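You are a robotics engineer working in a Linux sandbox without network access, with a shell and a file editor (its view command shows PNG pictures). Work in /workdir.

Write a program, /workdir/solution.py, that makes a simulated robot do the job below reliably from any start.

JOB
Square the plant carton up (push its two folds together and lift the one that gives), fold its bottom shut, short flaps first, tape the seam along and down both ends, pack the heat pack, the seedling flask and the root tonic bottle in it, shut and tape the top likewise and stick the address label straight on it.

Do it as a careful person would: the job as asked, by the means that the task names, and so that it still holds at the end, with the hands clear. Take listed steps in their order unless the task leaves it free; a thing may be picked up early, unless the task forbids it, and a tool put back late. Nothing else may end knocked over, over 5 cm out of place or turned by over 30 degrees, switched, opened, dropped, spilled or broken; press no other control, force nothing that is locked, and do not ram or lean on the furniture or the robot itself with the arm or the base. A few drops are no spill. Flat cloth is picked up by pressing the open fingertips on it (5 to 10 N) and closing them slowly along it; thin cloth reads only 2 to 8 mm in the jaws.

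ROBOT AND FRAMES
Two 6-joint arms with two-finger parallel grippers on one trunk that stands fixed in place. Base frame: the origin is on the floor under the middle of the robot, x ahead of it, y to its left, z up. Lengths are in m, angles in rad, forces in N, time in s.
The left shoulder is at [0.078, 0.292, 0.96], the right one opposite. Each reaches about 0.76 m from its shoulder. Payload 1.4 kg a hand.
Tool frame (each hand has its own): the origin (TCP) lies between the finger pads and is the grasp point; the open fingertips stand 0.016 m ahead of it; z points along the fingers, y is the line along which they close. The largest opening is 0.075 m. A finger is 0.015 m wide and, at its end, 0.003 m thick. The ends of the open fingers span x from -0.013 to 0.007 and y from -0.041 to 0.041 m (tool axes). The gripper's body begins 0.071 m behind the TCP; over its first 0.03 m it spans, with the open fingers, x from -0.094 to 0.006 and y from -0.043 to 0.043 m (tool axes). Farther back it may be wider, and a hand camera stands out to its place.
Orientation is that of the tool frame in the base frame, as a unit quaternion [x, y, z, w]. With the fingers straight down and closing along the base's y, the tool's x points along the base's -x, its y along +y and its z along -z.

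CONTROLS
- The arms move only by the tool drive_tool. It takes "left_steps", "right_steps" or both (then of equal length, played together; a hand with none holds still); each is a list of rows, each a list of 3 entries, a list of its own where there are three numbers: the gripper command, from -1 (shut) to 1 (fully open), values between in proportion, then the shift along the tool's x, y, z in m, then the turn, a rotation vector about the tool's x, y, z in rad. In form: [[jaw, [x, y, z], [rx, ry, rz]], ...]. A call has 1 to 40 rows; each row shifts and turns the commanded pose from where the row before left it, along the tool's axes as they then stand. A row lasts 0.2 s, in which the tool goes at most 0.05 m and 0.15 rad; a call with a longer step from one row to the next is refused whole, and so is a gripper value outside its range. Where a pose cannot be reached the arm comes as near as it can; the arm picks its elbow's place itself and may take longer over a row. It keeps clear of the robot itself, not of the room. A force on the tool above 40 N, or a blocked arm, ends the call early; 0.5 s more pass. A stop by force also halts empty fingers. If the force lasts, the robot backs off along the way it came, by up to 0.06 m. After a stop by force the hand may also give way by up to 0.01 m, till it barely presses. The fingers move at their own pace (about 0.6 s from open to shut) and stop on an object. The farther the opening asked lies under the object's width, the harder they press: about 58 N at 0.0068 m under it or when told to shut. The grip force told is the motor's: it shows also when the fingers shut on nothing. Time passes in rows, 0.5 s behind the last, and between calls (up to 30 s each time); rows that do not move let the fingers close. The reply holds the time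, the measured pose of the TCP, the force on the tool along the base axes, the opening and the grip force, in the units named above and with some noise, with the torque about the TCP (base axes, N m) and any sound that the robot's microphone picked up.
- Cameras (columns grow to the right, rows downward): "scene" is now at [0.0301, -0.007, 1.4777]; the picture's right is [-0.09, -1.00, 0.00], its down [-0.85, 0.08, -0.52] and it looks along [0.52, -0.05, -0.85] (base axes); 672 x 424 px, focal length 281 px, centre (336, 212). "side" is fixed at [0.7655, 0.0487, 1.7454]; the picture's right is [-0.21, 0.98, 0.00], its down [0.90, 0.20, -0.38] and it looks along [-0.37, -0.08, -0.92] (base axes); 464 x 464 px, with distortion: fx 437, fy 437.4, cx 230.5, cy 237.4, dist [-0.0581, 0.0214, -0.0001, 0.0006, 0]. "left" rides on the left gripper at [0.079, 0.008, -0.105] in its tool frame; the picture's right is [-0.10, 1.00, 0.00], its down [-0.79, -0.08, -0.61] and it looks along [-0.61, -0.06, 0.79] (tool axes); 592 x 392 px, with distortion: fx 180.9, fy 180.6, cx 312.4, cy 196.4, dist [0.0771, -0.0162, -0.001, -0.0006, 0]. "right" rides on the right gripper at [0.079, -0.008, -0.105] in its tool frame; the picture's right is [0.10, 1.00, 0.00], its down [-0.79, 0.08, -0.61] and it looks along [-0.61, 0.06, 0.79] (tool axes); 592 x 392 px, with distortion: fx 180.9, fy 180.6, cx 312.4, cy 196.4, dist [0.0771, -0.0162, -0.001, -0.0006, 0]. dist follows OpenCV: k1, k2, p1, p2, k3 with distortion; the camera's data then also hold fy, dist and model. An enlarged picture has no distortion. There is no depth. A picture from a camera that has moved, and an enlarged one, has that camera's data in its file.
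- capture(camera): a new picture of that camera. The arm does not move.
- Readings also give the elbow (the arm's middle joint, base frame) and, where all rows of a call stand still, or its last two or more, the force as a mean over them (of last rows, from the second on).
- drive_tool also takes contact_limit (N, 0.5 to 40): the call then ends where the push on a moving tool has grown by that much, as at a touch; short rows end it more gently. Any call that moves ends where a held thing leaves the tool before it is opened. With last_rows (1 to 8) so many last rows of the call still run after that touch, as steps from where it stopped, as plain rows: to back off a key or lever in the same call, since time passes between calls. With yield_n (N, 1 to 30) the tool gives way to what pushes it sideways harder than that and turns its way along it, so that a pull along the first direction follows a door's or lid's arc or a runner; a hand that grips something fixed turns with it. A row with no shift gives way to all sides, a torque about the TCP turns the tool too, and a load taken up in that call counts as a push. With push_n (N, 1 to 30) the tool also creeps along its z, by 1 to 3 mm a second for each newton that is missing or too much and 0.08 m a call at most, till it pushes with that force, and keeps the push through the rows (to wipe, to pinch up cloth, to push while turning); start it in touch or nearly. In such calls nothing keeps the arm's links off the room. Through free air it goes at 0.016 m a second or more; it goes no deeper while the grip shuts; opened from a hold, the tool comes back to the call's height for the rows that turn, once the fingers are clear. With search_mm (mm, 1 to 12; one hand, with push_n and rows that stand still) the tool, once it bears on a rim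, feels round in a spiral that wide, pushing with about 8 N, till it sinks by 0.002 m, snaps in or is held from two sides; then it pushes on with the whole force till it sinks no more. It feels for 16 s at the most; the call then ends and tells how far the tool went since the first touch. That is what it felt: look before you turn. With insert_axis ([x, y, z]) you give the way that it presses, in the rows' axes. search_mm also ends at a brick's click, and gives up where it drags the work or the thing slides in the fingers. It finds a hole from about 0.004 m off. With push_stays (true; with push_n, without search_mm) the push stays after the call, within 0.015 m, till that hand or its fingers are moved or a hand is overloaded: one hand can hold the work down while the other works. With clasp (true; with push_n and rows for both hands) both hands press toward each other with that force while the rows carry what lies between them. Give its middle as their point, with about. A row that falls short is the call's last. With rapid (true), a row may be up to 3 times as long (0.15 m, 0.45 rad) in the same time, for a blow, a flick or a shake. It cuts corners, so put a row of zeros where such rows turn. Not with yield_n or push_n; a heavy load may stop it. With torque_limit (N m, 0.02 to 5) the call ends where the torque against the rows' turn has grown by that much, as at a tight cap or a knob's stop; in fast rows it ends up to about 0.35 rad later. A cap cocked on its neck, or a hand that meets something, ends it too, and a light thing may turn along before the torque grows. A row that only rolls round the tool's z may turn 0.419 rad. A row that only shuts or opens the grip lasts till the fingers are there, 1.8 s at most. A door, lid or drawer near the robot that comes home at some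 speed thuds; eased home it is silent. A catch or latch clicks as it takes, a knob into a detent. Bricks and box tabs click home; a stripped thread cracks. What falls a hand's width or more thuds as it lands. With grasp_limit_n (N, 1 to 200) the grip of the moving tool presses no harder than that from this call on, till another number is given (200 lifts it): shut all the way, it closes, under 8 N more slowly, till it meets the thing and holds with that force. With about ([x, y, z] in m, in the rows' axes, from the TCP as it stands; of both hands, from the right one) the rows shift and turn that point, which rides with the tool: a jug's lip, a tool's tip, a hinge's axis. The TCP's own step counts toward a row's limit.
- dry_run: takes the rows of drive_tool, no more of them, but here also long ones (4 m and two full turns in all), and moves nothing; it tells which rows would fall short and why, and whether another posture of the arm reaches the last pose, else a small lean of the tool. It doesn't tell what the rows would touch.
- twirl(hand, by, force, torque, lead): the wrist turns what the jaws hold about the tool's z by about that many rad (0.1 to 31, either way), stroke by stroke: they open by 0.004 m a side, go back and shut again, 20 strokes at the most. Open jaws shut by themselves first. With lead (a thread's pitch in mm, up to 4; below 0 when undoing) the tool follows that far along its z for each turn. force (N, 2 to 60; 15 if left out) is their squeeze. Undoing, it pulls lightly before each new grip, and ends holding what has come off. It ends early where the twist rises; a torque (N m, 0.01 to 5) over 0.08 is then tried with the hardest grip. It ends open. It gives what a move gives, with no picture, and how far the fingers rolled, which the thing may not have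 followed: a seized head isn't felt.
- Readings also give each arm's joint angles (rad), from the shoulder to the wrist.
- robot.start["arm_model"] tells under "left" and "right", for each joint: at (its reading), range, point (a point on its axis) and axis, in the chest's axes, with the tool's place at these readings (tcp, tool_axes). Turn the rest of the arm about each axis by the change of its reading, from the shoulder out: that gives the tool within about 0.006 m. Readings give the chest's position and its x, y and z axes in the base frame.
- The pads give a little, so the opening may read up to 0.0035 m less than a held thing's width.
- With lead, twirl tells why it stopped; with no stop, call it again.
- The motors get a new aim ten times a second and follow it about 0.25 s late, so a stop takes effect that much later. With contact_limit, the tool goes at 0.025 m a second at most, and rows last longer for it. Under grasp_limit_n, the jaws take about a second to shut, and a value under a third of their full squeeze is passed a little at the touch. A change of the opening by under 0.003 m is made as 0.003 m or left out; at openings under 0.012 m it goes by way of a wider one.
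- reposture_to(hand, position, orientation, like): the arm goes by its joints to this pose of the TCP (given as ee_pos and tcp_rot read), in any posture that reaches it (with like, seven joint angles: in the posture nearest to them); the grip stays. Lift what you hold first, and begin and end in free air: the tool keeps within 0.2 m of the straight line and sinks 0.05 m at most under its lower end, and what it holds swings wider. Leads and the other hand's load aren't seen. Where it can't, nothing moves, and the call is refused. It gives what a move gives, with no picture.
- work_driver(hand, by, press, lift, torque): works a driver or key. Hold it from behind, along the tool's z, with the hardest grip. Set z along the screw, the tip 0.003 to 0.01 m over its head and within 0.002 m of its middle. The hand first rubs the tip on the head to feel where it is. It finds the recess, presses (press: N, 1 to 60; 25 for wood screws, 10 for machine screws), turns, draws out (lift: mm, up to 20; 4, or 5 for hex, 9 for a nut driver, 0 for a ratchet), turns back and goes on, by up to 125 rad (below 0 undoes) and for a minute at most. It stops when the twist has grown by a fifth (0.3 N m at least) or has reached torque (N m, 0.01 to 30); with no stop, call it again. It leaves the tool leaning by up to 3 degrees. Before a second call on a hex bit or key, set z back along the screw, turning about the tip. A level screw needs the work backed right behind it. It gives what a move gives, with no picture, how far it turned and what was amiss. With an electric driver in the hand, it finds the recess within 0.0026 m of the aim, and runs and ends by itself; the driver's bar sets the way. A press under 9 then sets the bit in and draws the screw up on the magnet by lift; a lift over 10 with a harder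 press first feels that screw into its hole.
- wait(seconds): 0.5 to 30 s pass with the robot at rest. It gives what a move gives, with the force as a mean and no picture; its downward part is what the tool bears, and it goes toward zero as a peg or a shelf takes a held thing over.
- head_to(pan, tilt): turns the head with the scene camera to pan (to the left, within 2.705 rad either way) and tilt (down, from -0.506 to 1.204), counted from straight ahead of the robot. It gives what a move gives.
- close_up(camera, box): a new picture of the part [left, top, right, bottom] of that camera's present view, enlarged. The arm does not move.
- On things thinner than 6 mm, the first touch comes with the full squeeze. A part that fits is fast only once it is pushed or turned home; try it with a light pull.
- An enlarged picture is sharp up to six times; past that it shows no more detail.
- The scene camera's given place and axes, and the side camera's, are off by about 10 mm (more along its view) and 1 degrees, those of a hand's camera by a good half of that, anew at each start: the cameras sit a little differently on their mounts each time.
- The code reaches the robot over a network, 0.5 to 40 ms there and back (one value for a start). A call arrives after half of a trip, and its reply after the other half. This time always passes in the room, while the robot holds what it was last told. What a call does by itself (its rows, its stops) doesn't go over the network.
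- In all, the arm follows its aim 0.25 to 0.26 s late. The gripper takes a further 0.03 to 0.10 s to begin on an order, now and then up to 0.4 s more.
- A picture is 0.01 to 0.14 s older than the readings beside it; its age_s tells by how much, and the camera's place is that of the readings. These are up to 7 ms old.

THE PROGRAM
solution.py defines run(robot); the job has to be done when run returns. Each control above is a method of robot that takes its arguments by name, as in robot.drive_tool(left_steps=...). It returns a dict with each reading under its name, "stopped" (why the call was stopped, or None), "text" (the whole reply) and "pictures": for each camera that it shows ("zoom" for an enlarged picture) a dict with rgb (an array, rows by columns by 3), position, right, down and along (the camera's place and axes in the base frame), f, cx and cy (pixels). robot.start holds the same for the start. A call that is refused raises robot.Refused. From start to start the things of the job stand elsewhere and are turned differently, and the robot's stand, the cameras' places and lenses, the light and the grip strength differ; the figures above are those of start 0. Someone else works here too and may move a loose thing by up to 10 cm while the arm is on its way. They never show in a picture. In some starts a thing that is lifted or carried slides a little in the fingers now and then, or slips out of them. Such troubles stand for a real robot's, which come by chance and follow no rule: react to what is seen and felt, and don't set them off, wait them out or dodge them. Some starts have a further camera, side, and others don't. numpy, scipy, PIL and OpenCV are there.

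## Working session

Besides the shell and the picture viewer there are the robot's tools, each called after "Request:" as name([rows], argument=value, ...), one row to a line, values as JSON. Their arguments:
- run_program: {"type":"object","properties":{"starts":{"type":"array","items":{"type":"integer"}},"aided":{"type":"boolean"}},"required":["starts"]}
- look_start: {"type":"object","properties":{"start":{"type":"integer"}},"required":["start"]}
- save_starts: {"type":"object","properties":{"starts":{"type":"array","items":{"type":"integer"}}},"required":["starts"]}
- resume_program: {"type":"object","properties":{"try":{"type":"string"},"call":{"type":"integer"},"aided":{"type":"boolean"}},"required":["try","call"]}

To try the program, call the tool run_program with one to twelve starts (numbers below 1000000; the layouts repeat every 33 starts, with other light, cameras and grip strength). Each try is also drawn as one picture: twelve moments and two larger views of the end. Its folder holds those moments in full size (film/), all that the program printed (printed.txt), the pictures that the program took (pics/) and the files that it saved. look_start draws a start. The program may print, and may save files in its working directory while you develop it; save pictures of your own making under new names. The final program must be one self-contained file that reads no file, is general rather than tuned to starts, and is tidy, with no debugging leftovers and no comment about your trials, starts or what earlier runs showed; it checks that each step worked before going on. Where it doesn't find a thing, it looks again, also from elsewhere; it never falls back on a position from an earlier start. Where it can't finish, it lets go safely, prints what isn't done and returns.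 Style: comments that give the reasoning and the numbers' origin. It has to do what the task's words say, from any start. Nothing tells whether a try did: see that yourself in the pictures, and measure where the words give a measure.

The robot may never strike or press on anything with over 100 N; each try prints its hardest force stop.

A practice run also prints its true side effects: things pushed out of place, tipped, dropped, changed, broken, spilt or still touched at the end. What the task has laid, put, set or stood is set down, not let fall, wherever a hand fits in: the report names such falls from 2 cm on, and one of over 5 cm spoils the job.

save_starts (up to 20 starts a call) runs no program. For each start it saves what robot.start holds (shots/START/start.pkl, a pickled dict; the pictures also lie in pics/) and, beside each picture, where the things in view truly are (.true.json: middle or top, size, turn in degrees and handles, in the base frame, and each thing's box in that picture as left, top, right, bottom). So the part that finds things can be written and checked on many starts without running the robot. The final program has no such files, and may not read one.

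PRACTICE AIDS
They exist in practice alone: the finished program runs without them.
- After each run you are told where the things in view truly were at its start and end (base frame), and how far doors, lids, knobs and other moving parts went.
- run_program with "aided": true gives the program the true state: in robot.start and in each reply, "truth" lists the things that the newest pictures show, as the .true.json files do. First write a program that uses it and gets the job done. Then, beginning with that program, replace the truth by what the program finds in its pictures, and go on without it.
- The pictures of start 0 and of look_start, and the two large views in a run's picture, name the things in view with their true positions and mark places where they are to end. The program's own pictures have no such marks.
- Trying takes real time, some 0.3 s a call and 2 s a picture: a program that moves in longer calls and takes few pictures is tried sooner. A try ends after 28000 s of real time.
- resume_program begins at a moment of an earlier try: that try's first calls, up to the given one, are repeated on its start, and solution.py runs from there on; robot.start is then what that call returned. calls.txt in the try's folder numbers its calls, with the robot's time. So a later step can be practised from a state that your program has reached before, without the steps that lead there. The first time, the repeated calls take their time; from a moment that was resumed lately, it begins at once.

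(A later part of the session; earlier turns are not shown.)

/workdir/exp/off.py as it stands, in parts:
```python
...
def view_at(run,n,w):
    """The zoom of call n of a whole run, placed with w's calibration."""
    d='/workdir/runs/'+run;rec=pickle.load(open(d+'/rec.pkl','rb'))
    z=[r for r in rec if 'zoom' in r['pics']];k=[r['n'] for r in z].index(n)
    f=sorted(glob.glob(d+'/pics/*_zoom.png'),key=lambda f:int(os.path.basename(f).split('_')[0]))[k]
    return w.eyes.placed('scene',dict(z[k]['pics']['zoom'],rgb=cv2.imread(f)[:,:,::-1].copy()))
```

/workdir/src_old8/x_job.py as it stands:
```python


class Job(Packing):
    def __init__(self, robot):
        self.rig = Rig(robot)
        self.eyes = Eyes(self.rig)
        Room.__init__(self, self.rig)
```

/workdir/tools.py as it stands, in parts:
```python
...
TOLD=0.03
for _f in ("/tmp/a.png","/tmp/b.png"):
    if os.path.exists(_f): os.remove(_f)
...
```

View /workdir/runs/173_start329/film.png

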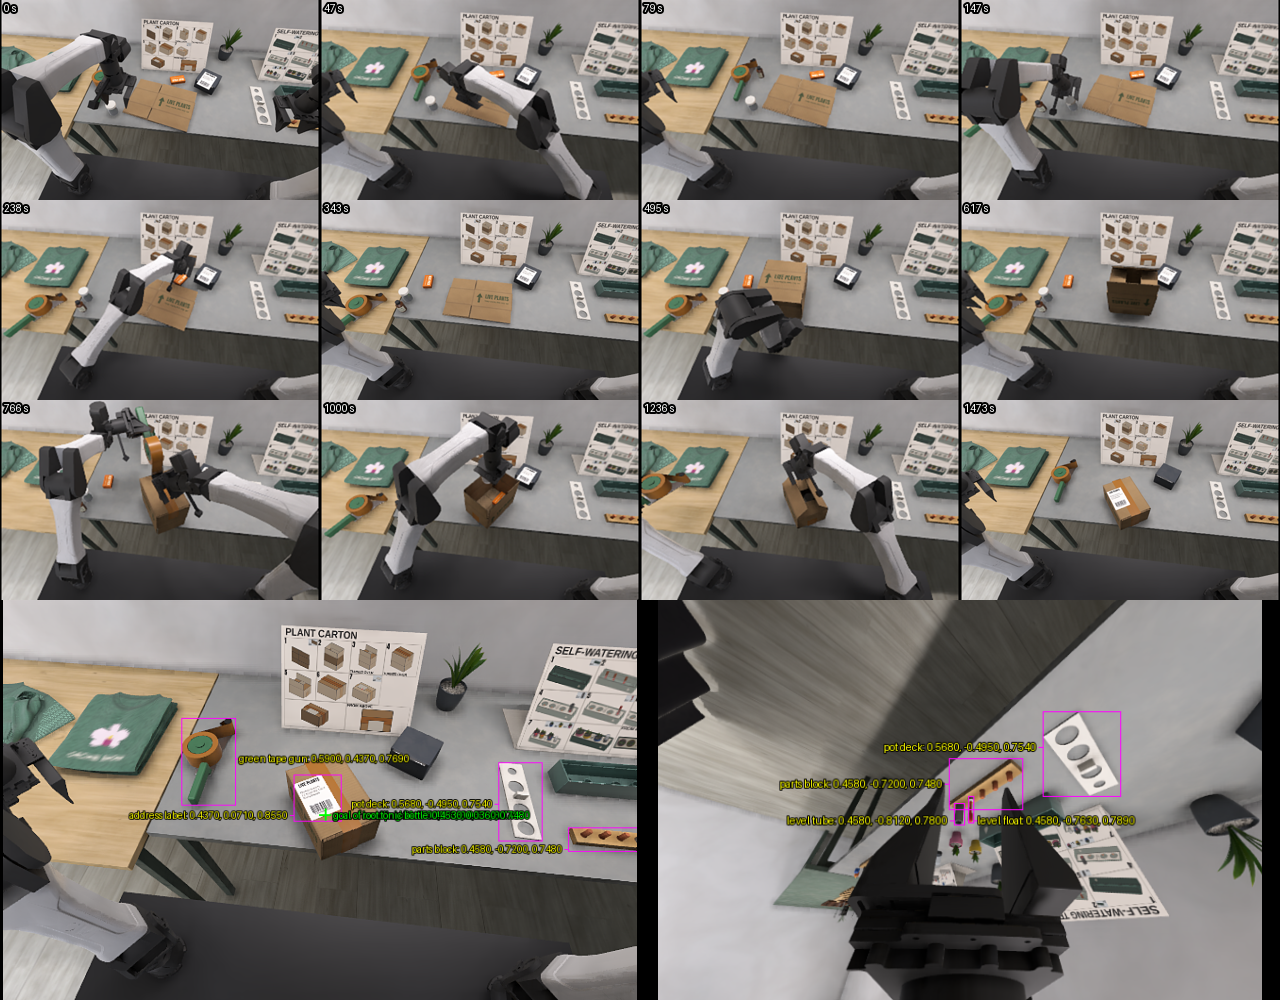

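```bash
cd /workdir && cat src/k_tape.py
```

```text
# --------------------------------------------------------------------- taping
# The gun's frame lies in its handle: x toward the roller, y toward the side of the roll, z along the roll's axis.
# It lays tape toward its -y, and the blade behind the roller bites when the handle is leant far back.

ROLLER, ROLLER_RADIUS = vec(0.236, -0.033, 0), 0.012
GUN_WEIGHT, GUN_MIDDLE = 4.0, vec(0.115, 0.015, 0)
HANDLE_WIDTH = 0.022
GUN_LIFT = 0.05                         # its sagging head then clears the table by 2 cm
FINGER_EDGE = vec(0.005, 0, TIP)        # where sloping fingers touch a level face
# The tape takes from about 4.5 N on and drags with 1 N. Card slides at a quarter of its load, between hand and
# top alike, so the hand that holds the carton presses with as much as it can without counting as blocked.
WALL_PUSH, TOP_PUSH, DRAG, HOLD_PUSH = 5.7, 8.0, 1.1, 15.0
TAB = 0.05                              # how far the roller goes down each end: just short of the wall's middle
SPRUNG = rad(54)                        # where long flaps rest that have been pressed shut
FIRST_LEAN, LAST_LEAN = rad(8), rad(-52)
# The wrist cannot roll far enough to hold the gun upright in the grip in which it can take it from its place,
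# so the gun is laid down crosswise and taken again with the hand turned round.
WORK_GRIP = pose((0.04, 0, -0.004), frame(-UP, -EY))
# In the other grips the wide side of the fingers faces the roll, and clears it only if they lean by 20 degrees.
CARRYING_GRIPS = [pose(WORK_GRIP[:3, 3], rot(EY, -rad(lean)) @ frame(-UP, EY)) for lean in (20, 27, 34, 41)]
GUN_BALLS = np.array([(x, 0, 0, 0.017) for x in np.linspace(-0.045, 0.075, 6)] + [(*ROLL, 0.03)]
                     + [(*(ROLL + vec(0.044 * math.cos(a), 0.044 * math.sin(a), z)), 0.011)
                        for a in np.arange(14) * math.pi / 7 for z in (-0.018, 0.018)]
                     + [(x, y, z, 0.012) for x, y in (ROLLER[:2], (0.215, -0.018), (0.19, -0.02), (0.195, 0.005)) for z in (-0.016, 0.016)])
ROLL_FACE = [("green", disc(ROLL + 0.025 * UP, 0.037, 0.0), silhouette), ("tape", disc(ROLL + 0.025 * UP, 0.054, 0.0), silhouette)]


def seam_frame(carton):
    """At the middle of the shut upper face: x along the seam, away from the robot, z up."""
    s = unit(carton.T[:3, 0] * (1, 1, 0))
    s *= np.sign(s[0] + s[1])
    return pose(carton.T[:3, 3] + RIM * UP, np.column_stack([s, np.cross(UP, s), UP]))


def gun_pose(x, z, lean, y=0.0):
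    """In the seam's frame: the gun with the roller's middle at (x, y, z) and the handle leant back by lean."""
    R = rot(EY, -lean) @ np.column_stack([-UP, -EX, EY])
    return pose(vec(x, y, z) - R @ ROLLER, R)


def hold_pose(x, heading, slope, z=0.0):
    """In the seam's frame: the open right hand with a fingertip on each long flap."""
    return tip_pose(vec(x, 0, z), pointing(rad(heading), rad(slope), math.pi), FINGER_EDGE)


class Taping(Folding):
    """The left hand works the gun while the right hand holds the flaps down."""

    def take_gun(self, grip):
        arm = self.rig.left
        arm.jaw = OPEN
        T = self.reach_for("gun", arm, lambda: (lean_in(arm, shifted(self.places["gun"] @ grip, 0.08 * UP)), self.places["gun"] @ grip))
        arm.move(shifted(T, 0.035 * UP))
        self.close_in(arm, "gun", T)
        self.pick_up(arm, "gun", grip, HANDLE_WIDTH, 200)
        if self.gun_home is None:
            self.gun_home = self.taken[0]
        self.hold_gun(grip)
        arm.move(shifted(T, GUN_LIFT * UP))

    def hold_gun(self, grip):
        arm = self.rig.left
        self.taken, self.held["left"] = (self.taken[0], grip), placed_balls(inv(grip), GUN_BALLS)
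        arm.weight, arm.weight_at, arm.push_at = GUN_WEIGHT, apply(inv(grip), GUN_MIDDLE), apply(inv(grip), ROLLER)

    def raise_gun(self):
        """Well above the standing items, for in a swing the soft wrist lets the gun's head trail by up to 0.1 m."""
        arm = self.rig.left
        arm.move(lean_in(arm, shifted(arm.aim, max(0.0, TABLE + 0.2 - arm.aim[2, 3]) * UP)))

    def see_grip(self):
        """The work grip as it really is: the gun can slide and tilt between the pads, and its roll shows how far.

        A little droop is left as it is, for to right it would cost the arm its reach at the far end.
        """
        T, view = self.rig.left.read(), self.eyes.look("left")
        maps = colour_maps(view, plan_grid(0.3, 0.6, -0.2, 0.2, TABLE, 0.01))

        def gun(x):
            return T @ inv(pose(WORK_GRIP[:3, 3] + (x[0], 0, x[1]), rot(EY, x[2]) @ WORK_GRIP[:3, :3]))

        G, share = max((fit_parts(view, maps, ROLL_FACE, lambda x: gun(x + (slide, 0, tilt)), (0.01, 0.003, 0.1))
                        for slide in (0, -0.008, -0.016, 0.008) for tilt in (0, -0.08, -0.16, 0.08)), key=lambda fit: fit[1])
        note("grip", (inv(G) @ T)[:3, 3] - WORK_GRIP[:3, 3], "roller", apply(WORK_GRIP @ inv(T) @ G, ROLLER) - ROLLER, "share %.2f" % share)
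        if DEBUG: DEBUG("grip")
        if share < 0.1:
            raise Mishap("the gun sits badly in the hand")
        grip = inv(G) @ T
        return turned(grip, ROLLER, EY, np.clip(rotvec(WORK_GRIP[:3, :3] @ grip[:3, :3].T)[1], 0, 0.11))

    def lay_gun(self, G, grip):
        """The heavy gun is carried no higher than it has to be."""
        arm, T = self.rig.left, shifted(G @ grip, GUN_LIFT * UP)
        ways = [through(arm.aim, [shifted(blend(arm.aim, T, 0.5), (*d, 0)), T]) for d in
                ((0, 0), (-0.05, 0), (0, 0.05), (-0.08, -0.03), (-0.1, -0.08))] if arm.aim[2, 3] < T[2, 3] + 0.02 else []
        need = min(0.01, *(self.gap(arm, P, ("table",)) - 0.003 for P in (arm.aim, T)))
        way = next((way for way in ways if min(self.gap(arm, P, ("table",)) for P in way) > need), None)
        note("low way", way is not None)
        if way:
            self.rig.play({arm: way})
        else:
            self.raise_gun()
            self.travel(arm, lean_in(arm, shifted(G @ grip, 0.12 * UP)))
        arm.move(T, shifted(G @ grip, 0.02 * UP))
        arm.settle(0.002)
        arm.move(G @ grip, step=0.005)
        self.laid(arm, G)
        arm.ease()
        arm.grip(OPEN)
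        arm.move(shifted(arm.aim, 0.035 * UP), lean_in(arm, shifted(arm.aim, 0.08 * UP)))

    def carry_gun(self, G):
        """Lay the gun at G, with the fingers as upright as the reach allows."""
        arm = self.rig.left
        grip = max(CARRYING_GRIPS, key=lambda grip: min(0.12, *(arm.margin(shifted(P @ grip, 0.04 * UP)) for P in (G, self.places["gun"]))))
        self.take_gun(grip)
        self.lay_gun(G, grip)

    def crosswise(self):
        """A place for the gun on the free front of the bench, square to the arm and far to the left.

        It is best well in from the edge, so that the gun would stay on the bench if it slipped from the jaws.
        """
        arm, others, best = self.rig.left, [t for name, t in self.things.items() if name != "gun"], (-1.0, None)
        for x in self.table_edge + vec(-0.02, 0.005, 0.03, 0.055, 0.08):
            for y in self.bench_edge + np.arange(0.04, 0.22, 0.02):
                R = rot(UP, math.atan2(y + 0.09 - BASE_Y, x - 0.09 - BASE_X) - rad(95))
                G = pose(vec(x, y, TABLE) - R @ ROLL, R) @ STANCE["gun"]
                room = min(clearance(placed_balls(G, GUN_BALLS), others),
                           *(self.gap(arm, shifted(G @ grip, z * UP), ("arm", "gun", "table"), MAX_OPENING)
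                             for grip in (WORK_GRIP, CARRYING_GRIPS[0]) for z in (0, 0.04)))
                best = max(best, (min(room, 0.025) + 0.03 * y - 0.02 * abs(x - self.table_edge - 0.03), G), key=lambda b: b[0])
        return best[1]

    def roller(self):
        """Where the roller's middle is in the seam's frame."""
        arm = self.rig.left
        return apply(inv(self.seam) @ arm.read(), arm.push_at)

    def steer(self, x, z, lean, along, up, step=0.005):
        """Take the roller to (x, z) with this push, and keep it over the seam. Returns where it got to."""
        self.rig.left.move(self.seam @ gun_pose(x, z, lean, self.across) @ self.taken[1], step=step, turn=0.07,
                           push=self.seam[:3, :3] @ vec(along, 0, up))
        at = self.roller()
        self.across = np.clip(self.across - 0.6 * at[1], -0.015, 0.015)
        note("steer", vec(x, z, lean, along, up), at, self.rig.reply.get("heard"), self.rig.sounds.count("rip"))
        return at

    def expect_roller(self, is_on_track):
        if not is_on_track or abs(self.roller()[1]) > 0.018:
            raise Mishap("the roller has left the seam")

    def expect_tape(self, stretch, rips, may_end=False):
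        """The tape rips off its roll audibly for every 2 cm that are laid, and it snaps if it is cut or left behind."""
        sounds, self.rig.sounds = self.rig.sounds, ""
        note("rips", stretch, sounds.count("rip"))
        laid = sounds[max(0, sounds.find("rip")):].split("snap")
        if laid[0].count("rip") < rips or len(laid) > 1 and not may_end:
            raise Mishap("the tape did not take on the " + stretch)

    def shut_long_flaps(self):
        """Catch both sprung flaps from above. Near their free edges they take less force to hold down."""
        arm, S = self.rig.right, self.seam

        def at(z):      # steep fingers keep the camera, which hangs under the hand, off the flaps
            return lean_in(arm, S @ hold_pose(0.05, 10, 58, z), apply(S, (0.05, 0, z)))

        arm.jaw, arm.push_at = OPEN, FINGER_EDGE
        self.travel(arm, at(0.09))
        self.check_carton()
        arm.move(at(0.065))
        arm.settle()
        arm.move(at(0.042), step=0.006)
        across = 0.0        # a hand that strays sideways has too short a lever on one of the flaps
        for z, opening, force in ((0.03, 0.075, 7), (0.015, 0.075, 10), (0.006, 0.05, 12), (0.002, 0.045, 12.5), (0.002, 0.045, 13.5)):
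            arm.jaw = jaw_for(opening)
            arm.move(shifted(at(z), across * S[:3, 1]), step=0.005, push=-force * UP)
            across = np.clip(across - 0.6 * self.holding_tips()[1], -0.008, 0.008)
            note("shutting", self.holding_tips())
        self.set_carton(with_flaps(self.carton, LONG_FLAPS, math.pi / 2))
        self.rig.call("wait", seconds=SET_TIME)
        note("shut", self.holding_tips())
        if DEBUG: DEBUG("shut")
        if not -0.009 < self.holding_tips()[2] < 0.015:
            raise Mishap("the long flaps do not shut")

    def holding_tips(self):
        """Where the middle between the right hand's fingertips is in the seam's frame."""
        return apply(inv(self.seam) @ self.rig.right.read(), FINGER_EDGE)

    def hold_down(self, T):
        arm = self.rig.right
        arm.jaw, arm.push_at = OPEN, FINGER_EDGE
        self.travel(arm, shifted(T, 0.03 * UP))
        arm.settle(0.002)
        arm.move(T, step=0.008, push=-3 * UP)
        arm.move(T, push=-9 * UP)
        arm.move(T, push=-HOLD_PUSH * UP)

    def hold_aside(self):
        """Hold the flaps from the side, to make room for the gun. The swing there may drag the carton, so the seam is found anew."""
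        arm, T = self.rig.right, self.seam @ hold_pose(0.05, 73, 22)
        if self.carton.flaps[self.carton.upper_end()][FRONT] > SPRUNG:
            self.hold_down(T)
        else:
            self.shut_long_flaps()
            arm.jaw = OPEN
            arm.move(T, turn=0.06, push=-11 * UP)
            arm.move(T, push=-HOLD_PUSH * UP)
        note("held", self.holding_tips())
        off = self.see_carton()
        self.seam = seam_frame(self.carton)
        note("dragged", off, math.degrees(heading_of(self.carton)), self.holding_tips())
        if DEBUG: DEBUG("held")
        if off > 0.042 or self.holding_tips()[1] < -0.008:
            raise Mishap("the carton has slid along with the holding hand")

    def lift_hold(self, height=0.05):
        arm = self.rig.right
        arm.move(arm.aim, push=-4 * UP)
        arm.move(*(lean_in(arm, shifted(arm.aim, s * height * UP)) for s in (0.5, 1)), step=0.01)

    def tape_first_end(self):
        """Up the near wall and round its edge. The soft arm would spring past the edge, so the push is eased there."""
        r, lean = ROLLER_RADIUS, FIRST_LEAN
        self.across = 0.0
        aside, near = (self.seam @ gun_pose(-END - r - 0.02, -TAB, lean, y) for y in (0.04, 0))
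        self.travel(self.rig.left, aside @ self.taken[1])       # the swing must keep well clear of the holding arm's elbow
        self.hold_gun(self.see_grip())
        reach = self.rig.left.margin(self.seam @ gun_pose(END + r, -0.02, LAST_LEAN) @ self.taken[1])
        note("reach", reach)
        if reach < 0:
            raise Mishap("the gun would not reach the far end")
        self.rig.left.move(near @ self.taken[1])
        self.rig.left.settle(0.0015, 3)
        self.rig.sounds = ""
        self.steer(-END - r, -TAB, lean, 0, 0)
        wall = self.steer(-END - r, -TAB, lean, 2, 0)[0]
        self.steer(wall, -TAB, lean, 4, 0)
        self.steer(wall, -TAB, lean, WALL_PUSH, DRAG / 2)
        high = 0.0      # under the push the soft arm rides up the wall
        for z in (-0.036, -0.021, -0.008):
            at = self.steer(wall, z - high, lean, WALL_PUSH, DRAG)
            self.expect_roller(at[0] < wall + 0.022)
            high += at[2] - z
            if z < -0.03:       # a roller that starts on the other seam's tape begins a new strip as it leaves it
                self.rig.sounds = self.rig.sounds.split("snap")[-1]
        z, felt = -0.004 - high / 2, at[0] + r - 0.004
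        wall = self.steer(wall, z, lean, 2, DRAG)[0]
        while self.steer(wall, z := z + 0.004, lean, 2, DRAG)[0] < wall + 0.008:
            self.expect_roller(z < 0.035)
        x = edge = wall + r - 0.004        # the grip gives
        while self.steer(x := max(x + 0.004, edge + 0.014), z, lean, DRAG / 2, DRAG)[0] < edge + 0.01:
            self.expect_roller(x < edge + 0.035)
        for force in (1.5, 4, TOP_PUSH):
            self.expect_roller(self.steer(x, r, lean, DRAG / 2, -force)[2] > 0)
        self.steer(edge + 0.045, r, lean, DRAG / 2, -TOP_PUSH)
        self.expect_tape("near end", 3)
        return (felt + 0.003 - END) / 2     # the mean of the edge that was felt and the one that was seen

    def tape_top(self, edge):
        r = ROLLER_RADIUS
        self.lift_hold()
        self.park(self.rig.right)
        for s in np.arange(1, 6) / 5:
            lean = FIRST_LEAN + s * (LAST_LEAN - FIRST_LEAN)
            self.expect_roller(self.steer(edge + 0.04 + s * (2 * END - 0.07), r, lean, DRAG / 2, -TOP_PUSH, 0.008)[2] > -0.004)
        self.expect_tape("top", 6)
        self.hold_down(self.seam @ hold_pose(-0.04, 20, 45))

    def tape_last_end(self, edge):
        r, lean, x = ROLLER_RADIUS, LAST_LEAN, edge - 0.014
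        self.steer(x, r, lean, DRAG / 2, -TOP_PUSH)
        top = max(0.004, self.steer(x, r, lean, DRAG / 2, -2.5)[2])
        while self.steer(x := x + 0.004, top, lean, DRAG / 2, -2.5)[2] > top - 0.009:
            self.expect_roller(x < edge + 0.04)
        z, x = -0.012, max(x - 0.004, edge + r)
        while (at := self.steer(x, z, lean, -1, -DRAG / 2))[2] > -0.01:
            self.expect_roller((z := z - 0.004) > -0.032)
        sag, self.rig.sounds = max(0.0, z - at[2] - 0.004), ""
        wall = self.steer(x, z + sag, lean, -3, -DRAG / 2)[0]
        for z in (z, -0.035, -TAB):
            self.expect_roller(self.steer(wall, z + sag, lean, -WALL_PUSH, -DRAG / 2)[0] > wall - 0.015)
        self.steer(wall, -TAB, lean, 0, 0)
        self.expect_tape("far end", 2, may_end=True)
        self.taped.add(self.carton.upper_end())
        self.steer(wall + 0.02, -TAB + 0.01, rad(-42), 0, 0)
        self.steer(wall + 0.025, 0.06, rad(-25), 0, 0, 0.012)       # drawn away, the tape snaps off

    def break_off(self):
        """The gun leaves first, while the other hand still holds the carton against the tape's pull.

        It is righted as it rises, or its arm would be stretched too far to bear it. The holding hand
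        then rises above the flaps, which may spring up after it.
        """
        left, right = self.rig.arms
        near = [arm for arm in self.rig.arms if self.things["carton"].gap(self.balls(arm, arm.read())) < 0.03]
        self.doubt_flaps()
        left.restart()
        try:
            if left in near:
                out = self.seam[:3, :3] @ vec(0.015 * np.sign(self.roller()[0]), 0.008, 0.01)
                lean = math.asin((inv(self.seam) @ left.aim @ inv(self.taken[1]))[0, 0])
                T = turned(left.aim, apply(left.aim, left.push_at), self.seam[:3, 1], min(0.0, lean + rad(20)))
                left.move(shifted(left.aim, out), shifted(T, out + self.seam[:3, :3] @ vec(0, 0.05, 0.11)), step=0.012)
        finally:
            if right in near:
                self.lift_hold(0.1)

    def doubt_flaps(self):
        """Flaps that have been pressed shut spring up again, unless a little tape has taken on them."""
        end = self.carton.upper_end()
        if end not in self.taped and self.carton.flaps[end][FRONT] >= SPRUNG:
            self.set_carton(*(with_flaps(self.carton, LONG_FLAPS, angle) for angle in (SPRUNG, math.pi / 2)))

    def tape_seam(self):
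        self.seam = seam_frame(self.carton)
        try:
            self.hold_aside()
            edge = self.tape_first_end()
            self.tape_top(edge)
            self.tape_last_end(edge + 2 * END)
        except Mishap:
            self.break_off()
            raise
        self.lift_hold()
        self.park(self.rig.right)
```

```bash
cd /workdir && python3 - <<'E'
import cv2,glob,numpy as np
fs=sorted(glob.glob('runs/173_start*/film/11_*.png'))
print(cv2.imread(fs[0]).shape, [ (f.split('/')[1], cv2.imread(sorted(glob.glob('/'.join(f.split('/')[:2])+'/s_*step20.png'))[0]).shape) for f in fs[:1]])
E
ls runs/173_start319/pics | tail -5; cat src/x_job.py
```

```text
(400, 640, 3) [('173_start319', (424, 672, 3))]
899_zoom.png
900_zoom.json
900_zoom.png
901_zoom.json
901_zoom.png


# ------------------------------------------------------------- the whole job

class Job(Labelling):
    def __init__(self, robot):
        self.rig = Rig(robot)
        self.eyes = Eyes(self.rig)
        Room.__init__(self, self.rig)
        self.gun_home, self.lost, self.free_up_to, self.taped = None, None, math.inf, set()
        self.put_at, self.label_misses, self.label_is_down = {}, 0, False

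    def prepare(self):
        rig = self.rig
        rig.call("head_to", pan=0.1, tilt=1.0)
        rig.play({arm: arm.arc(PARK[arm.hand]) for arm in rig.arms})
        if not any(calibrate(rig, self.eyes) for _ in range(3)):
            raise Mishap("the cameras cannot be matched to the flat carton")
        self.set_carton(lying(flat_pose(*see_flat(self.eyes)[0]), FLAT_ANGLE))
        self.set_table(*find_table(self.eyes.look()))
        for name in PARTS:
            self.search(name)

    def draw_back(self, arm):
        """Take the push off, let go of the carton, rise clear of it and draw away from the other arm."""
        arm.restart()
        if arm.load not in (None, "label") and self.has_lost(arm):
            self.lost = (arm.load, arm.aim @ inv(self.taken[1]))
            self.laid(arm, self.lost[1])
        if apart(arm.aim, PARK[arm.hand])[0] < 0.03:
            return
        arm.move(arm.aim)
        if arm.load is None:
            arm.grip(max(arm.jaw, jaw_for(arm.opening() + 0.012)))
            for back in (0.035, 0.015, 0.015):        # a finger that stayed under a flap would take the carton along
                way_out = lean_in(arm, arm.aim @ pose((0, 0, -back)))
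                if back < 0.02 and (self.carton.gaps(self.balls(arm)[:FINGER_BALLS]).min() > 0.015 or self.gap(arm, way_out, ("carton",)) < 0):
                    break
                arm.move(way_out, step=0.012)
        for _ in range(10):
            is_clear = clearance(self.balls(arm), self.things.values()) > 0.02
            if is_clear and balls_gap(self.balls(arm), self.beside(arm)) > 0.07:
                break
            arm.move(lean_in(arm, shifted(arm.aim, 0.025 * (SIDE[arm.hand] * EY if is_clear else UP))))

    def let_go(self):
        """Draw the hands back and put down what the left one holds."""
        for arm in self.rig.arms:
            self.draw_back(arm)
        self.park(self.rig.right)
        if self.rig.left.load:
            self.rig.left.confirm_told()
        if self.rig.left.load == "gun":
            self.lay_gun(*self.taken)
        elif self.rig.left.load:
            self.set_down(self.rig.left.load, *self.taken, 0.06)

    def recover(self):
        self.let_go()
        self.doubt_flaps()
        is_tube = abs(self.carton.T[2, 2]) < 0.5 and not self.taped
        self.look_round(shear=is_tube and self.carton.angle > rad(10))
        if self.lost:
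            self.find_lost(*self.lost)
            self.lost = None

    def do(self, step, has_worked):
        """Every step starts from what is seen, so after a mishap it can simply be begun again."""
        mishap = None
        for _ in range(7):
            try:
                if mishap:
                    self.recover()
                if not has_worked():
                    step()
                    self.look_round()
                if has_worked():
                    return
                raise Mishap("it did not work")
            except (Mishap, self.rig.robot.Refused) as error:
                mishap = error
                note("MISHAP", str(error)[:150])
                if DEBUG: DEBUG("mishap")
        raise mishap

    def give_up(self):
        """Leave the place as tidy as may be, with the hands clear."""
        try:
            self.let_go()
            if self.gun_home is not None and not self.gun_is_home():
                if clearance(shape_of("gun", self.gun_home).shell(), [self.things[name] for name in ITEMS if name in self.things]) > 0:
                    self.carry_gun(self.gun_home)
            self.park()
        except (Mishap, self.rig.robot.Refused) as error:
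            print("Could not tidy up, as %s." % error)

    def gun_is_ready(self):
        G = self.places["gun"]
        return G[1, 3] > self.bench_edge and self.rig.left.margin(G @ WORK_GRIP) > 0.02

    def gun_is_home(self):
        d, a = apart(self.places["gun"], self.gun_home)
        return d < 0.025 and a < rad(12)

    def make_room(self):
        flat = self.carton.as_flat()
        y = self.flat_goal(vec(*flat[:2, 3], yaw_of(flat)))[1]
        note("room", y, self.bench_edge - y)
        self.free_up_to = min(y + FLAT_HALF[1] + 0.125, self.bench_edge - 0.16)
        if not self.clear_table(self.free_up_to):
            self.lay_flat_carton()
            if not self.clear_table(self.free_up_to):
                raise Mishap("an item cannot be reached")

    def stand_bottom_up(self):
        if self.carton.angle < rad(80):
            self.square_up()
        self.turn_carton(0, FOLDING_SPOT)

    def tip_on_end(self):
        self.bring_carton(FOLDING_SPOT, 0.0, 0.03, rad(7))
        self.turn_carton(1, TIPPING_SPOT)

    def tape(self):
        if not self.gun_is_ready():
            self.carry_gun(self.crosswise())
        self.bring_carton(self.taping_spot(), TAPING_HEADING, 0.014, rad(4))
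        self.take_gun(WORK_GRIP)
        self.raise_gun()
        self.tape_seam()
        self.lay_gun(*self.taken)

    def closing(self, end, name):
        def folded(flap):
            return self.carton.flaps[end][flap] > rad(40)

        return [("fold the %s's short flaps in" % name, self.fold_short_flaps, lambda: folded(RIGHT)),
                ("crease the %s's far flap" % name, self.crease_far_flap, lambda: folded(FRONT) or folded(BACK)),
                ("crease the %s's near flap" % name, self.crease_near_flap, lambda: folded(FRONT) and folded(BACK)),
                ("shut and tape the " + name, self.tape, lambda: end in self.taped)]

    def steps(self):
        """What is to be done, how, and the test that it has worked."""
        return [("lay the tape gun ready", lambda: self.carry_gun(self.crosswise()), self.gun_is_ready),
                ("make room", self.make_room, lambda: not self.in_the_way(self.free_up_to)),
                ("square the carton up", self.square_up, lambda: self.carton.angle > rad(86)),
                ("stand it bottom up", self.stand_bottom_up, lambda: self.carton.T[2, 2] < -0.9),
                *self.closing(BOTTOM, "bottom"),
                ("tip it on end", self.tip_on_end, lambda: self.carton.T[2, 2] > -0.5),
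                ("stand it upright", lambda: self.right_carton(self.spot(PACKING_SPOT), PACKING_HEADING), lambda: self.carton.T[2, 2] > 0.9),
                *(("pack the " + name, partial(self.pack, name), lambda name=name: name not in self.places) for name in PACKING),
                *self.closing(TOP, "top"),
                ("put the tape gun back", lambda: self.carry_gun(self.gun_home), self.gun_is_home),
                ("stick the label on", self.stick_label, lambda: self.label_on_carton() is not None),
                ("press it down", self.press_label, lambda: self.label_is_down)]
```

```bash
cd /workdir && cat > ends <<'E'
#!/usr/bin/env python3
# ./ends RUN : last zoom of each try (the program's own final look at the carton)
import sys,cv2,glob,numpy as np
ims=[]
for d in sorted(glob.glob('/workdir/runs/%03d_start*'%int(sys.argv[1]))):
    fs=sorted(glob.glob(d+'/pics/*_zoom.png'),key=lambda f:int(f.split('/')[-1].split('_')[0]))
    im=cv2.imread(fs[-1]);h,w=im.shape[:2]
    im=cv2.resize(im,(380,380*h//w),interpolation=cv2.INTER_AREA)
    t=np.zeros((270,380,3),np.uint8);t[:min(270,im.shape[0])]=im[:270]
    cv2.putText(t,d.split('_')[-1],(3,14),0,0.5,(0,255,255),1);ims.append(t)
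while len(ims)%4: ims.append(np.zeros_like(ims[0]))
cv2.imwrite('/tmp/a.png',np.vstack([np.hstack(ims[i:i+4]) for i in range(0,len(ims),4)]))
E
chmod +x ends && ./ends 173
```

```text
(no output)
```

View /tmp/a.png

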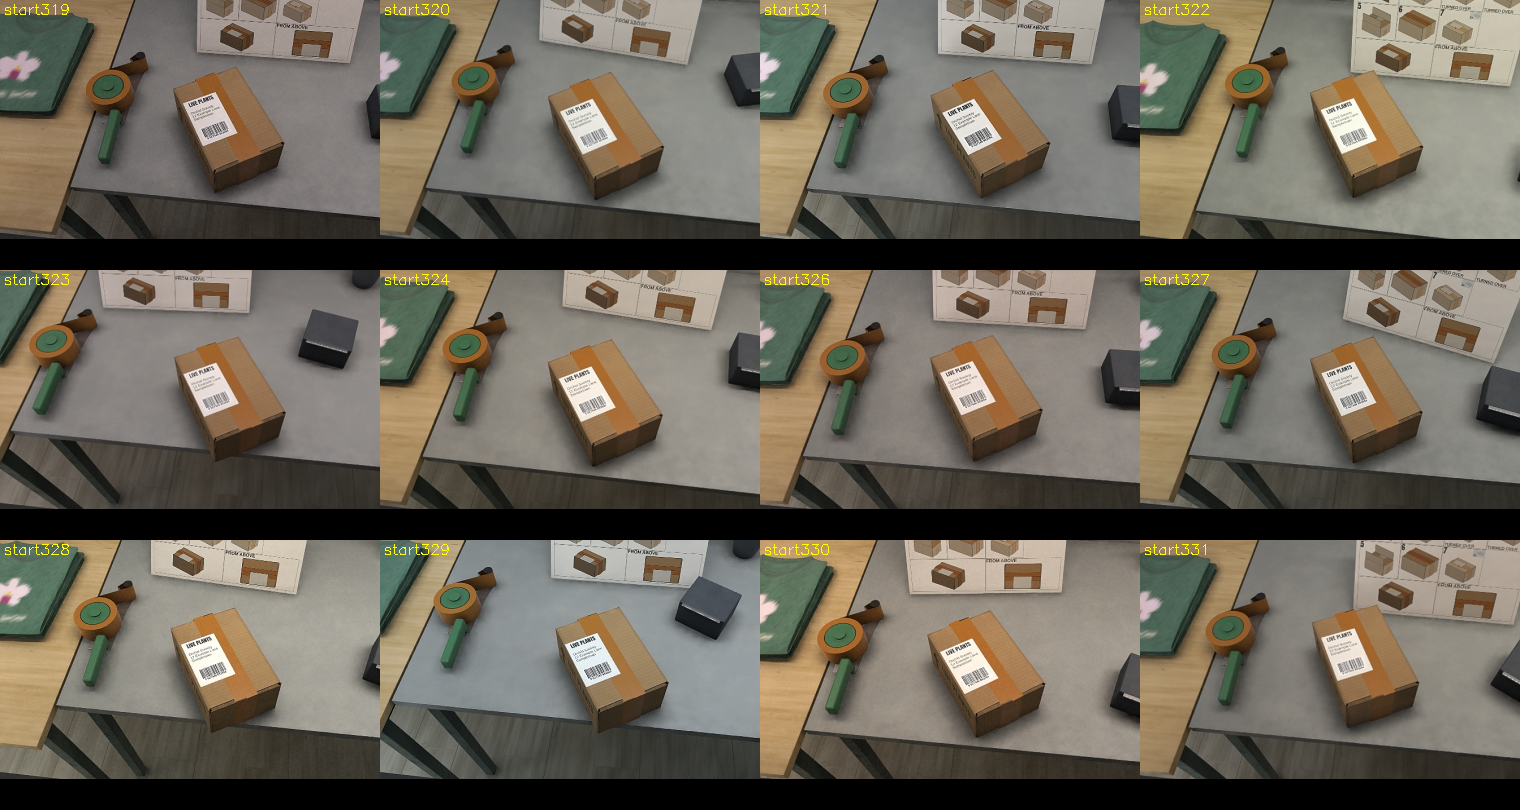

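```bash
cd /workdir && grep -n -B14 -A6 "MISHAP" runs/173_start330/log.txt | sed -n '22,60p' | cut -c1-190; echo ------; grep -n -B8 -A4 "MISHAP" runs/173_start329/log.txt | cut -c1-190; echo -----;  grep -n -B6 -A10 "MISHAP" runs/173_start321/log.txt | cut -c1-190
```

```text
--
347-===== 15 crease the top's near flap cpu 78
348-[653] pinch 2 left 7 -0.1669897829509026
349-[653] pinch 2 right 46 0.012275831184597963
350-[653] crease (array([0.46, 0.01]), 1.0471975511965976) 0.012275831184597963
351-[653] pinch 2 left 7 -0.14514281535009846
352-[653] pinch 2 right 46 0.0088985247432177
353-[653] crease (array([0.46, 0.01]), 0.9075712110370514) 0.012275831184597963
354-[653] pinch 2 left 5 -0.17581521796876595
355-[653] pinch 2 right 42 0.013235075943849671
356-[653] crease (array([0.46, 0.01]), 1.1868238913561442) 0.013235075943849671
357-[655] carton False [ 0.4725 -0.0012  0.7973] 90.0 [61854] fill 0.938 off 0.0006
358-[656] at flap [-0.0021 -0.0015  0.0002]
359-[659] pinch 0.07 0.0032 14.7
360-[662] rolled (np.float64(0.03429383793521321), np.float64(0.23825574907627234))
361:[665] MISHAP the hand was held up as it folded the flap
362-[671] carton False [0.4612 0.0075 0.7973] 90.0 [40833] fill 0.941 off 0.0025
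363-[672] see label scene [ 0.4121 -0.3078] -19.47925835922979 share 1.00 moved 0.0001
364-[672] pinch 2 left 27 -0.15659202276517362
365-[672] pinch 2 right 46 0.012275831184597987
366-[672] crease (array([0.46, 0.01]), 1.0471975511965976) 0.012275831184597987
367-[672] pinch 2 left 7 -0.14462499183955257
------
82-[189] see heat pack scene [ 0.6506 -0.0447] 148.7359974719597 share 0.81 moved 0.0245
83-[192] fallen? heat pack [ 0.6274 -0.0217] score 0.33 share 0.06
84-[192] see heat pack left [ 0.6668 -0.0542] 147.85284941948893 share 0.64 moved 0.0187
85-[195] fallen? heat pack [ 0.6197 -0.0159] score 0.29 share 0.05
86-[195] see heat pack left [ 0.6703 -0.0537] 148.1384057372733 share 0.60 moved 0.0035
87-[201] fallen? heat pack [ 0.6121 -0.0215] score 0.28 share 0.07
88-[201] last look heat pack 0.24528301886792453 0.0335454425123116
89-[202] close in [ 0.0036 -0.0019  0.0172]
90:[202] MISHAP the fingers have met something on their way to the heat pack
91-[208] carton False [0.4987 0.0613 0.7461] 2.0 [43750] fill 0.944 off 0.0000
92-[209] see heat pack scene [ 0.6506 -0.0447] 148.76954140901918 share 0.80 moved 0.0216
93-[210] see label scene [ 0.6445 -0.1875] -28.293764199962315 share 0.99 moved 0.0001
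94-[211] see bottle scene [0.388  0.4783] -0.5167292471518563 share 0.89 moved 0.0000
-----
36-[100] see bottle left [0.3536 0.2702] -21.17339670806137 share 0.86 moved 0.0045
37-[102] fallen? bottle [0.378  0.2651] score 1.24 share 0.58
38-[102] last look bottle 0.7659574468085106 0.0026096636556911246
39-[103] close in [-0.0019 -0.0001 -0.0017]
40-[108] pick bottle 0.0365 0.038
41-  !! call 109 drive_tool stopped in row 4 (left hand): the held thing left the tool; the commanded pose is now the measured one []
42:[109] MISHAP stopped in row 4 (left hand): the held thing left the tool; the commanded pose is now the measured one
43-[117] carton False [ 0.469  -0.0083  0.7461] 2.0 [68662] fill 0.945 off 0.0006
44-[118] see heat pack scene [0.425  0.2369] 86.8168332890722 share 0.99 moved 0.0001
45-[119] see flask scene [0.6346 0.0727] 8.091139034570364 share 0.91 moved 0.0000
46-[120] see label scene [ 0.5043 -0.3135] 0.1044599129866253 share 1.00 moved 0.0000
47-[121] see bottle scene [0.3452 0.2691] -1.5358405356096716 share 0.81 moved 0.0074
48-[121] room -0.0008863162677731694 0.42688631626777335
49-[121] fetch bottle 0.0085
50-[121] spot bottle [0.328 0.391] 0.015
51-[123] see bottle left [0.3409 0.2696] 16.783885349218814 share 0.82 moved 0.0043
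52-[125] fallen? bottle [0.3658 0.2676] score 1.18 share 0.50
```

```bash
cd /workdir && cat src/j_fold.py
```

```text
# ---------------------------------------------------------- folding the flaps


def creasing_pose(hand, carton, lean, inward, up):
    """Fingers down astride a short wall, their middle this far inward and up from its rim; the hand leans back by lean."""
    s = SIDE[hand]
    return level_frame(carton) @ tip_pose(vec(-0.015, s * (END - BOARD / 2 - inward), HEIGHT / 2 - BOARD + up),
                                          rot(EY, -lean) @ rot(EX, -s * rad(8)) @ frame(-UP, EY))


class Folding(Squaring):
    """The flaps are worked so that the forces cancel, for the light carton slides or tips under a newton."""

    def right_carton(self, xy, heading):
        """From standing on an end wall: tip it over by the uppermost flap and let it down on its bottom.

        The flap bends along, which spares the wrist a third of the turn.
        """
        self.bring_carton(TIPPING_SPOT, math.pi / 2, 0.05, rad(25))
        carton, flap = self.carton, uppermost_flap(self.carton)
        axis, states = level_frame(carton, 1)[:3, 1], []
        for s in np.linspace(0, 1, 17):
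            R = rot(UP, s * s * wrap(heading + math.pi / 2 - heading_of(carton, 1))) @ rot(axis, s * math.pi / 2)
            states.append(Carton(R @ carton.T[:3, :3], carton.T[:2, 3] + s * (np.asarray(xy) - carton.T[:2, 3]), carton.angle, carton.flaps))
            states[-1].flaps[TOP][flap] = rad(24) * s
        _, arm, way = self.plan_pinch(flap, TOP, states, 0.02)
        upright = with_flaps(states[-1], [flap], rad(5))
        self.pinch_flap(arm, way[0], flap, TOP)
        self.set_carton(carton, upright, with_flaps(upright, [flap], rad(30)))      # if the flap slips out, it stays bent
        self.rig.play({arm: way[1:9]})
        if DEBUG: DEBUG("half")
        self.rig.play({arm: through(arm.aim, way[9:], 0.015)})
        if DEBUG: DEBUG("down")
        if not arm.is_squeezing():
            raise Mishap("the flap has slipped from the jaws")
        self.leave_flap(arm, upright, flap)

    def open_short_flaps(self):
        """A short flap that leans in is in the way of packing. Bent back by as much, it comes to rest about upright."""
        for flap in SHORT_FLAPS:
            if (now := self.carton.flaps[TOP][flap]) > rad(15):
                states = [with_flaps(self.carton, [flap], angle) for angle in np.linspace(now, rad(-16), 9)]
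                _, arm, way = self.plan_pinch(flap, TOP, states, 0.02)
                self.pinch_flap(arm, way[0], flap, TOP)
                arm.move(*way[1:], push=-3 * UP)
                self.rig.call("wait", seconds=SET_TIME)
                arm.move(*way[-2:4:-1])
                self.leave_flap(arm, states[5], flap)
                self.look_round()

    def crease_long_flap(self, flap, places, goal=None):
        """Pinch the flap and roll it about its crease, pressing down so that the carton does not roll along.

        That is done at the first of these places that leaves the wrist room; then the carton is slid on to its goal.
        """
        best, now = (-1.0,), self.carton.flaps[self.carton.upper_end()][flap]
        angles = [*np.linspace(now, rad(73), 13)[1:], *np.radians((65, 57, 49, 42))]        # it springs back by two fifths
        for place in places:
            states = [self.carton] + slid(self.carton, *place, 8)
            states += [with_flaps(states[-1], [flap], angle) for angle in angles]
            states += slid(states[-1], *(goal or place), 8)
            best = max(best, (*self.plan_pinch(flap, self.carton.upper_end(), states, 0.015), states), key=lambda b: b[0])
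            note("crease", place, best[0])
            if best[0] > 0.013:
                break
        _, arm, way, states = best
        self.pinch_flap(arm, way[0], flap, self.carton.upper_end())
        arm.move(*way[1:9], step=0.012, turn=0.06)
        arm.move(arm.aim, push=-3 * UP)
        self.rig.play({arm: way[9:21]}, {arm: arm.push})
        note("rolled", apart(arm.read(), arm.aim))
        if apart(arm.read(), arm.aim)[0] > 0.018:
            back = 9 + np.argmin(np.abs(np.array(angles[:12]) - rad(25)))
            arm.move(*way[19:back - 1:-1])
            self.leave_flap(arm, states[back], flap, 0.03)
            raise Mishap("the hand was held up as it folded the flap")
        self.rig.call("wait", seconds=SET_TIME)
        if DEBUG: DEBUG("bent")
        arm.move(*way[21:25])
        arm.move(*way[25:], step=0.012, turn=0.06)
        arm.settle(0.002, 2)
        if DEBUG: DEBUG("back")
        self.leave_flap(arm, states[-1], flap, 0.02)

    def crease_far_flap(self):
        here, flap = self.carton.T[:2, 3], max(LONG_FLAPS, key=lambda flap: flap_frame(self.carton, flap, self.carton.upper_end())[0, 3])
        self.crease_long_flap(flap, [(here + d, rad(a)) for d in (vec(0, 0), vec(-0.02, 0)) for a in (90, 100, 80)])

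    def crease_near_flap(self):
        flap = min(LONG_FLAPS, key=lambda flap: self.carton.flaps[self.carton.upper_end()][flap])
        self.crease_long_flap(flap, [(self.spot(vec(x, 0.01)), rad(a)) for x in (0.46, 0.48, 0.50) for a in (60, 52, 68)],
                              (self.taping_spot(), TAPING_HEADING))

    def bring_carton(self, xy, heading, distance, angle):
        """Slide it, unless it stands within this distance and angle of the place."""
        xy = self.spot(xy)
        for _ in range(3):
            turn = wrap(2 * (heading_of(self.carton, level_axis(self.carton)) - heading)) / 2
            if np.linalg.norm(self.carton.T[:2, 3] - xy) < distance and abs(turn) < angle:
                return
            self.slide_carton(xy, heading)
            self.look_round()

    def fold_short_flaps(self):
        """Fold both short flaps in, and pinch each against its wall so that it stays down."""
        self.bring_carton(FOLDING_SPOT, math.pi / 2, 0.025, rad(10))
        arms, wide, narrow = self.rig.arms, 0.055, 0.018
        outside, over, down, pinch = (-0.047, 0.04), (wide / 2 - 0.009, 0.04), (wide / 2 - 0.009, -0.035), (narrow / 2 - 0.006, -0.035)
        leans = {arm: next((lean for lean in np.radians((17, 22, 27)) if
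                            min(arm.margin(creasing_pose(arm.hand, self.carton, lean, *p)) for p in (outside, over, down, pinch)) > 0.08), rad(32))
                 for arm in arms}

        def go(working, place, gap, force=0.0, pace=0.01, shear=0.0):
            for arm in working:
                arm.jaw = jaw_for(gap)
            self.rig.move_both(*(creasing_pose(arm.hand, self.carton, leans[arm], *place) if arm in working else arm.aim for arm in arms),
                               step=pace, pushes=[vec(SIDE[arm.hand] * shear, 0, -force) if arm in working else arm.push for arm in arms])

        def held_up():
            """A hand that gets its flap down ends up to 0.017 m over its aim, and one that does not 0.03 m and more."""
            note("held up", *(arm.read()[2, 3] - arm.aim[2, 3] for arm in arms))
            return [arm for arm in arms if arm.read()[2, 3] - arm.aim[2, 3] > 0.023]

        def fold(working):
            """Returns the hands that are held up, or whose jaws feel no flap springing against them with its 1.3 N or more."""
            go(working, over, wide)
            go(working, down, wide, 2)
            for force, shear in ((6, 0), (6, 5), (6, -5), (10, 0)):     # in a tube that is out of square the flaps' corners catch
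                if stuck := held_up():
                    go(stuck, down, wide, force, shear=shear)
            go(working, pinch, narrow, 1, 0.006)
            reply = self.rig.call("wait", seconds=SET_TIME)
            note("short flaps", reply["left_gripper_force"], reply["right_gripper_force"])
            return [arm for arm in arms if reply[arm.hand + "_gripper_force"] < 0.7 or arm in held_up()]

        for arm in arms:
            arm.jaw, arm.push_at = jaw_for(wide), TIP_MIDDLE
            self.travel(arm, creasing_pose(arm.hand, self.carton, leans[arm], *outside))
            arm.settle(0.002)
        self.check_carton()
        missed = fold(arms)
        if len(missed) == 1:        # a flap that binds pushes the carton away, but now the other hand holds it
            go(missed, (pinch[0], FLAP + 0.02), narrow)
            go(missed, (outside[0], FLAP + 0.02), wide)
            go(missed, outside, wide)
            missed = fold(missed)
        if DEBUG: DEBUG("pinched")
        go(arms, down, wide)
        go(arms, over, wide, pace=0.02)
        if missed:
            raise Mishap("a short flap has not folded")
        self.set_carton(with_flaps(self.carton, SHORT_FLAPS, math.pi / 2))
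```

```bash
cd /workdir && sed -n '62,125p' runs/173_start329/log.txt | cut -c1-150; ls runs/173_start329/ | grep -E "^s_" | head -8
```

```text
[158] see bottle scene [0.388  0.4783] -1.013335477067433 share 0.88 moved 0.0001
[159] see flask scene [0.4607 0.476 ] 4.204148265493426 share 1.00 moved 0.0002
[159] fetch heat pack -0.006483418966046841
[159] nudge left [ 0.6756 -0.0394] 121.93324851317618 [ 0.024 -0.025  0.   ] [-0.0699  0.0037  0.    ] 158.69912006012999
[163] see heat pack left [ 0.6782 -0.0411] 119.71679815577735 share 0.92 moved 0.0031
[173] carton False [0.4987 0.0613 0.7461] 2.0 [47770] fill 0.944 off 0.0213
[174] see heat pack scene [ 0.6506 -0.0447] 148.7779603852529 share 0.80 moved 0.0216
[175] see label scene [ 0.6445 -0.1874] -28.296550369909653 share 0.99 moved 0.0000
[176] see bottle scene [0.388  0.4783] -2.4597422808847735 share 0.88 moved 0.0001
[177] see flask scene [0.4607 0.476 ] 1.2784533859033176 share 1.00 moved 0.0000
[177] fetch heat pack 0.003301734493848646
[177] spot heat pack [0.584 0.399] 0.015
[180] fallen? heat pack [ 0.6274 -0.0217] score 0.32 share 0.06
[180] see heat pack left [ 0.6716 -0.0572] 148.09496947503675 share 0.73 moved 0.0245
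[184] fallen? heat pack [ 0.6186 -0.0156] score 0.28 share 0.05
[184] see heat pack left [ 0.6687 -0.0528] 147.92601082012558 share 0.51 moved 0.0052
[185] fallen? heat pack [ 0.6331 -0.0477] score 0.41 share 0.39
[185] see heat pack scene [ 0.6604 -0.0509] 150.57362955437617 share 0.53 moved 0.0129
[187] fallen? heat pack [ 0.7913 -0.0437] score 0.13 share 0.05
[187] see heat pack left [ 0.6742 -0.0608] 145.58077599012262 share 0.14 moved 0.0044
[189] see heat pack scene [ 0.6506 -0.0447] 148.7359974719597 share 0.81 moved 0.0245
[192] fallen? heat pack [ 0.6274 -0.0217] score 0.33 share 0.06
[192] see heat pack left [ 0.6668 -0.0542] 147.85284941948893 share 0.64 moved 0.0187
[195] fallen? heat pack [ 0.6197 -0.0159] score 0.29 share 0.05
[195] see heat pack left [ 0.6703 -0.0537] 148.1384057372733 share 0.60 moved 0.0035
[201] fallen? heat pack [ 0.6121 -0.0215] score 0.28 share 0.07
[201] last look heat pack 0.24528301886792453 0.0335454425123116
[202] close in [ 0.0036 -0.0019  0.0172]
[202] MISHAP the fingers have met something on their way to the heat pack
[208] carton False [0.4987 0.0613 0.7461] 2.0 [43750] fill 0.944 off 0.0000
[209] see heat pack scene [ 0.6506 -0.0447] 148.76954140901918 share 0.80 moved 0.0216
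[210] see label scene [ 0.6445 -0.1875] -28.293764199962315 share 0.99 moved 0.0001
[211] see bottle scene [0.388  0.4783] -0.5167292471518563 share 0.89 moved 0.0000
[212] see flask scene [0.4607 0.476 ] 3.8051459350800894 share 1.00 moved 0.0000
[212] room 0.07371263712247828 0.44028736287752196
[212] fetch heat pack 0.0033016289997258464
[212] spot heat pack [0.584 0.399] 0.015
[215] fallen? heat pack [ 0.6783 -0.0367] score 0.32 share 0.28
[215] see heat pack left [ 0.6501 -0.0431] 150.3530726285722 share 0.61 moved 0.0017
[217] fallen? heat pack [ 0.6125 -0.0186] score 0.21 share 0.03
[217] last look heat pack 0.5660377358490566 0.036485259456797106
[218] close in [0.0013 0.0001 0.0035]
[223] pick heat pack 0.0512 0.05
[228] down heat pack [0.001  0.0004 0.0034]
[235] carton False [0.4943 0.0638 0.7461] 2.0 [43578] fill 0.942 off 0.0076
[236] see label scene [ 0.6446 -0.1875] -28.298394446417593 share 0.99 moved 0.0001
[237] see bottle scene [0.388  0.4783] -1.072013625220645 share 0.89 moved 0.0000
[238] see flask scene [0.4607 0.476 ] 3.604704107211734 share 1.00 moved 0.0000
[239] see heat pack scene [0.5894 0.3963] 9.088603834127658 share 0.97 moved 0.0060
[240] carton False [0.4943 0.0625 0.7461] 2.0 [42454] fill 0.941 off 0.0013
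[241] see label scene [ 0.6445 -0.1874] -28.295355644798562 share 0.99 moved 0.0001
[242] see bottle scene [0.388  0.4783] -1.1007533135691265 share 0.88 moved 0.0000
[243] see flask scene [0.4607 0.476 ] 2.9870015531914453 share 1.00 moved 0.0000
[244] see heat pack scene [0.5894 0.3963] 9.1565905077749 share 0.98 moved 0.0000
CKPT 2 245
===== 2 square the carton up cpu 43
[247] flat [ 0.4924  0.0639 -0.3111] [0.505  0.0714 0.05  ]
[247] slide flat [0, 0] 0.007163489946148016
[250] carton False [0.4961 0.0639 0.7461] 2.0 [29943] fill 0.996 off 0.0038
[253] behind [array([-0.004 , -0.0038,  0.    ]), array([ 0.0088, -0.0068, -0.    ])]
[260] flat [ 0.5014  0.0698 -0.0477] [0.505  0.0773 0.05  ]
[260] slide flat [0, 0] 0.007163489946148016
[263] carton False [0.5046 0.0704 0.7461] 2.0 [42677] fill 0.992 off 0.0031
[266] behind [array([-0.004 ,  0.0001,  0.    ]), array([ 0.0048,  0.0028, -0.    ])]
s_092_step1.png
s_150_nudge.png
s_152_nudged.png
s_168_nudge.png
s_170_nudged.png
s_203_mishap.png
s_245_step2.png
s_347_step3.png
```

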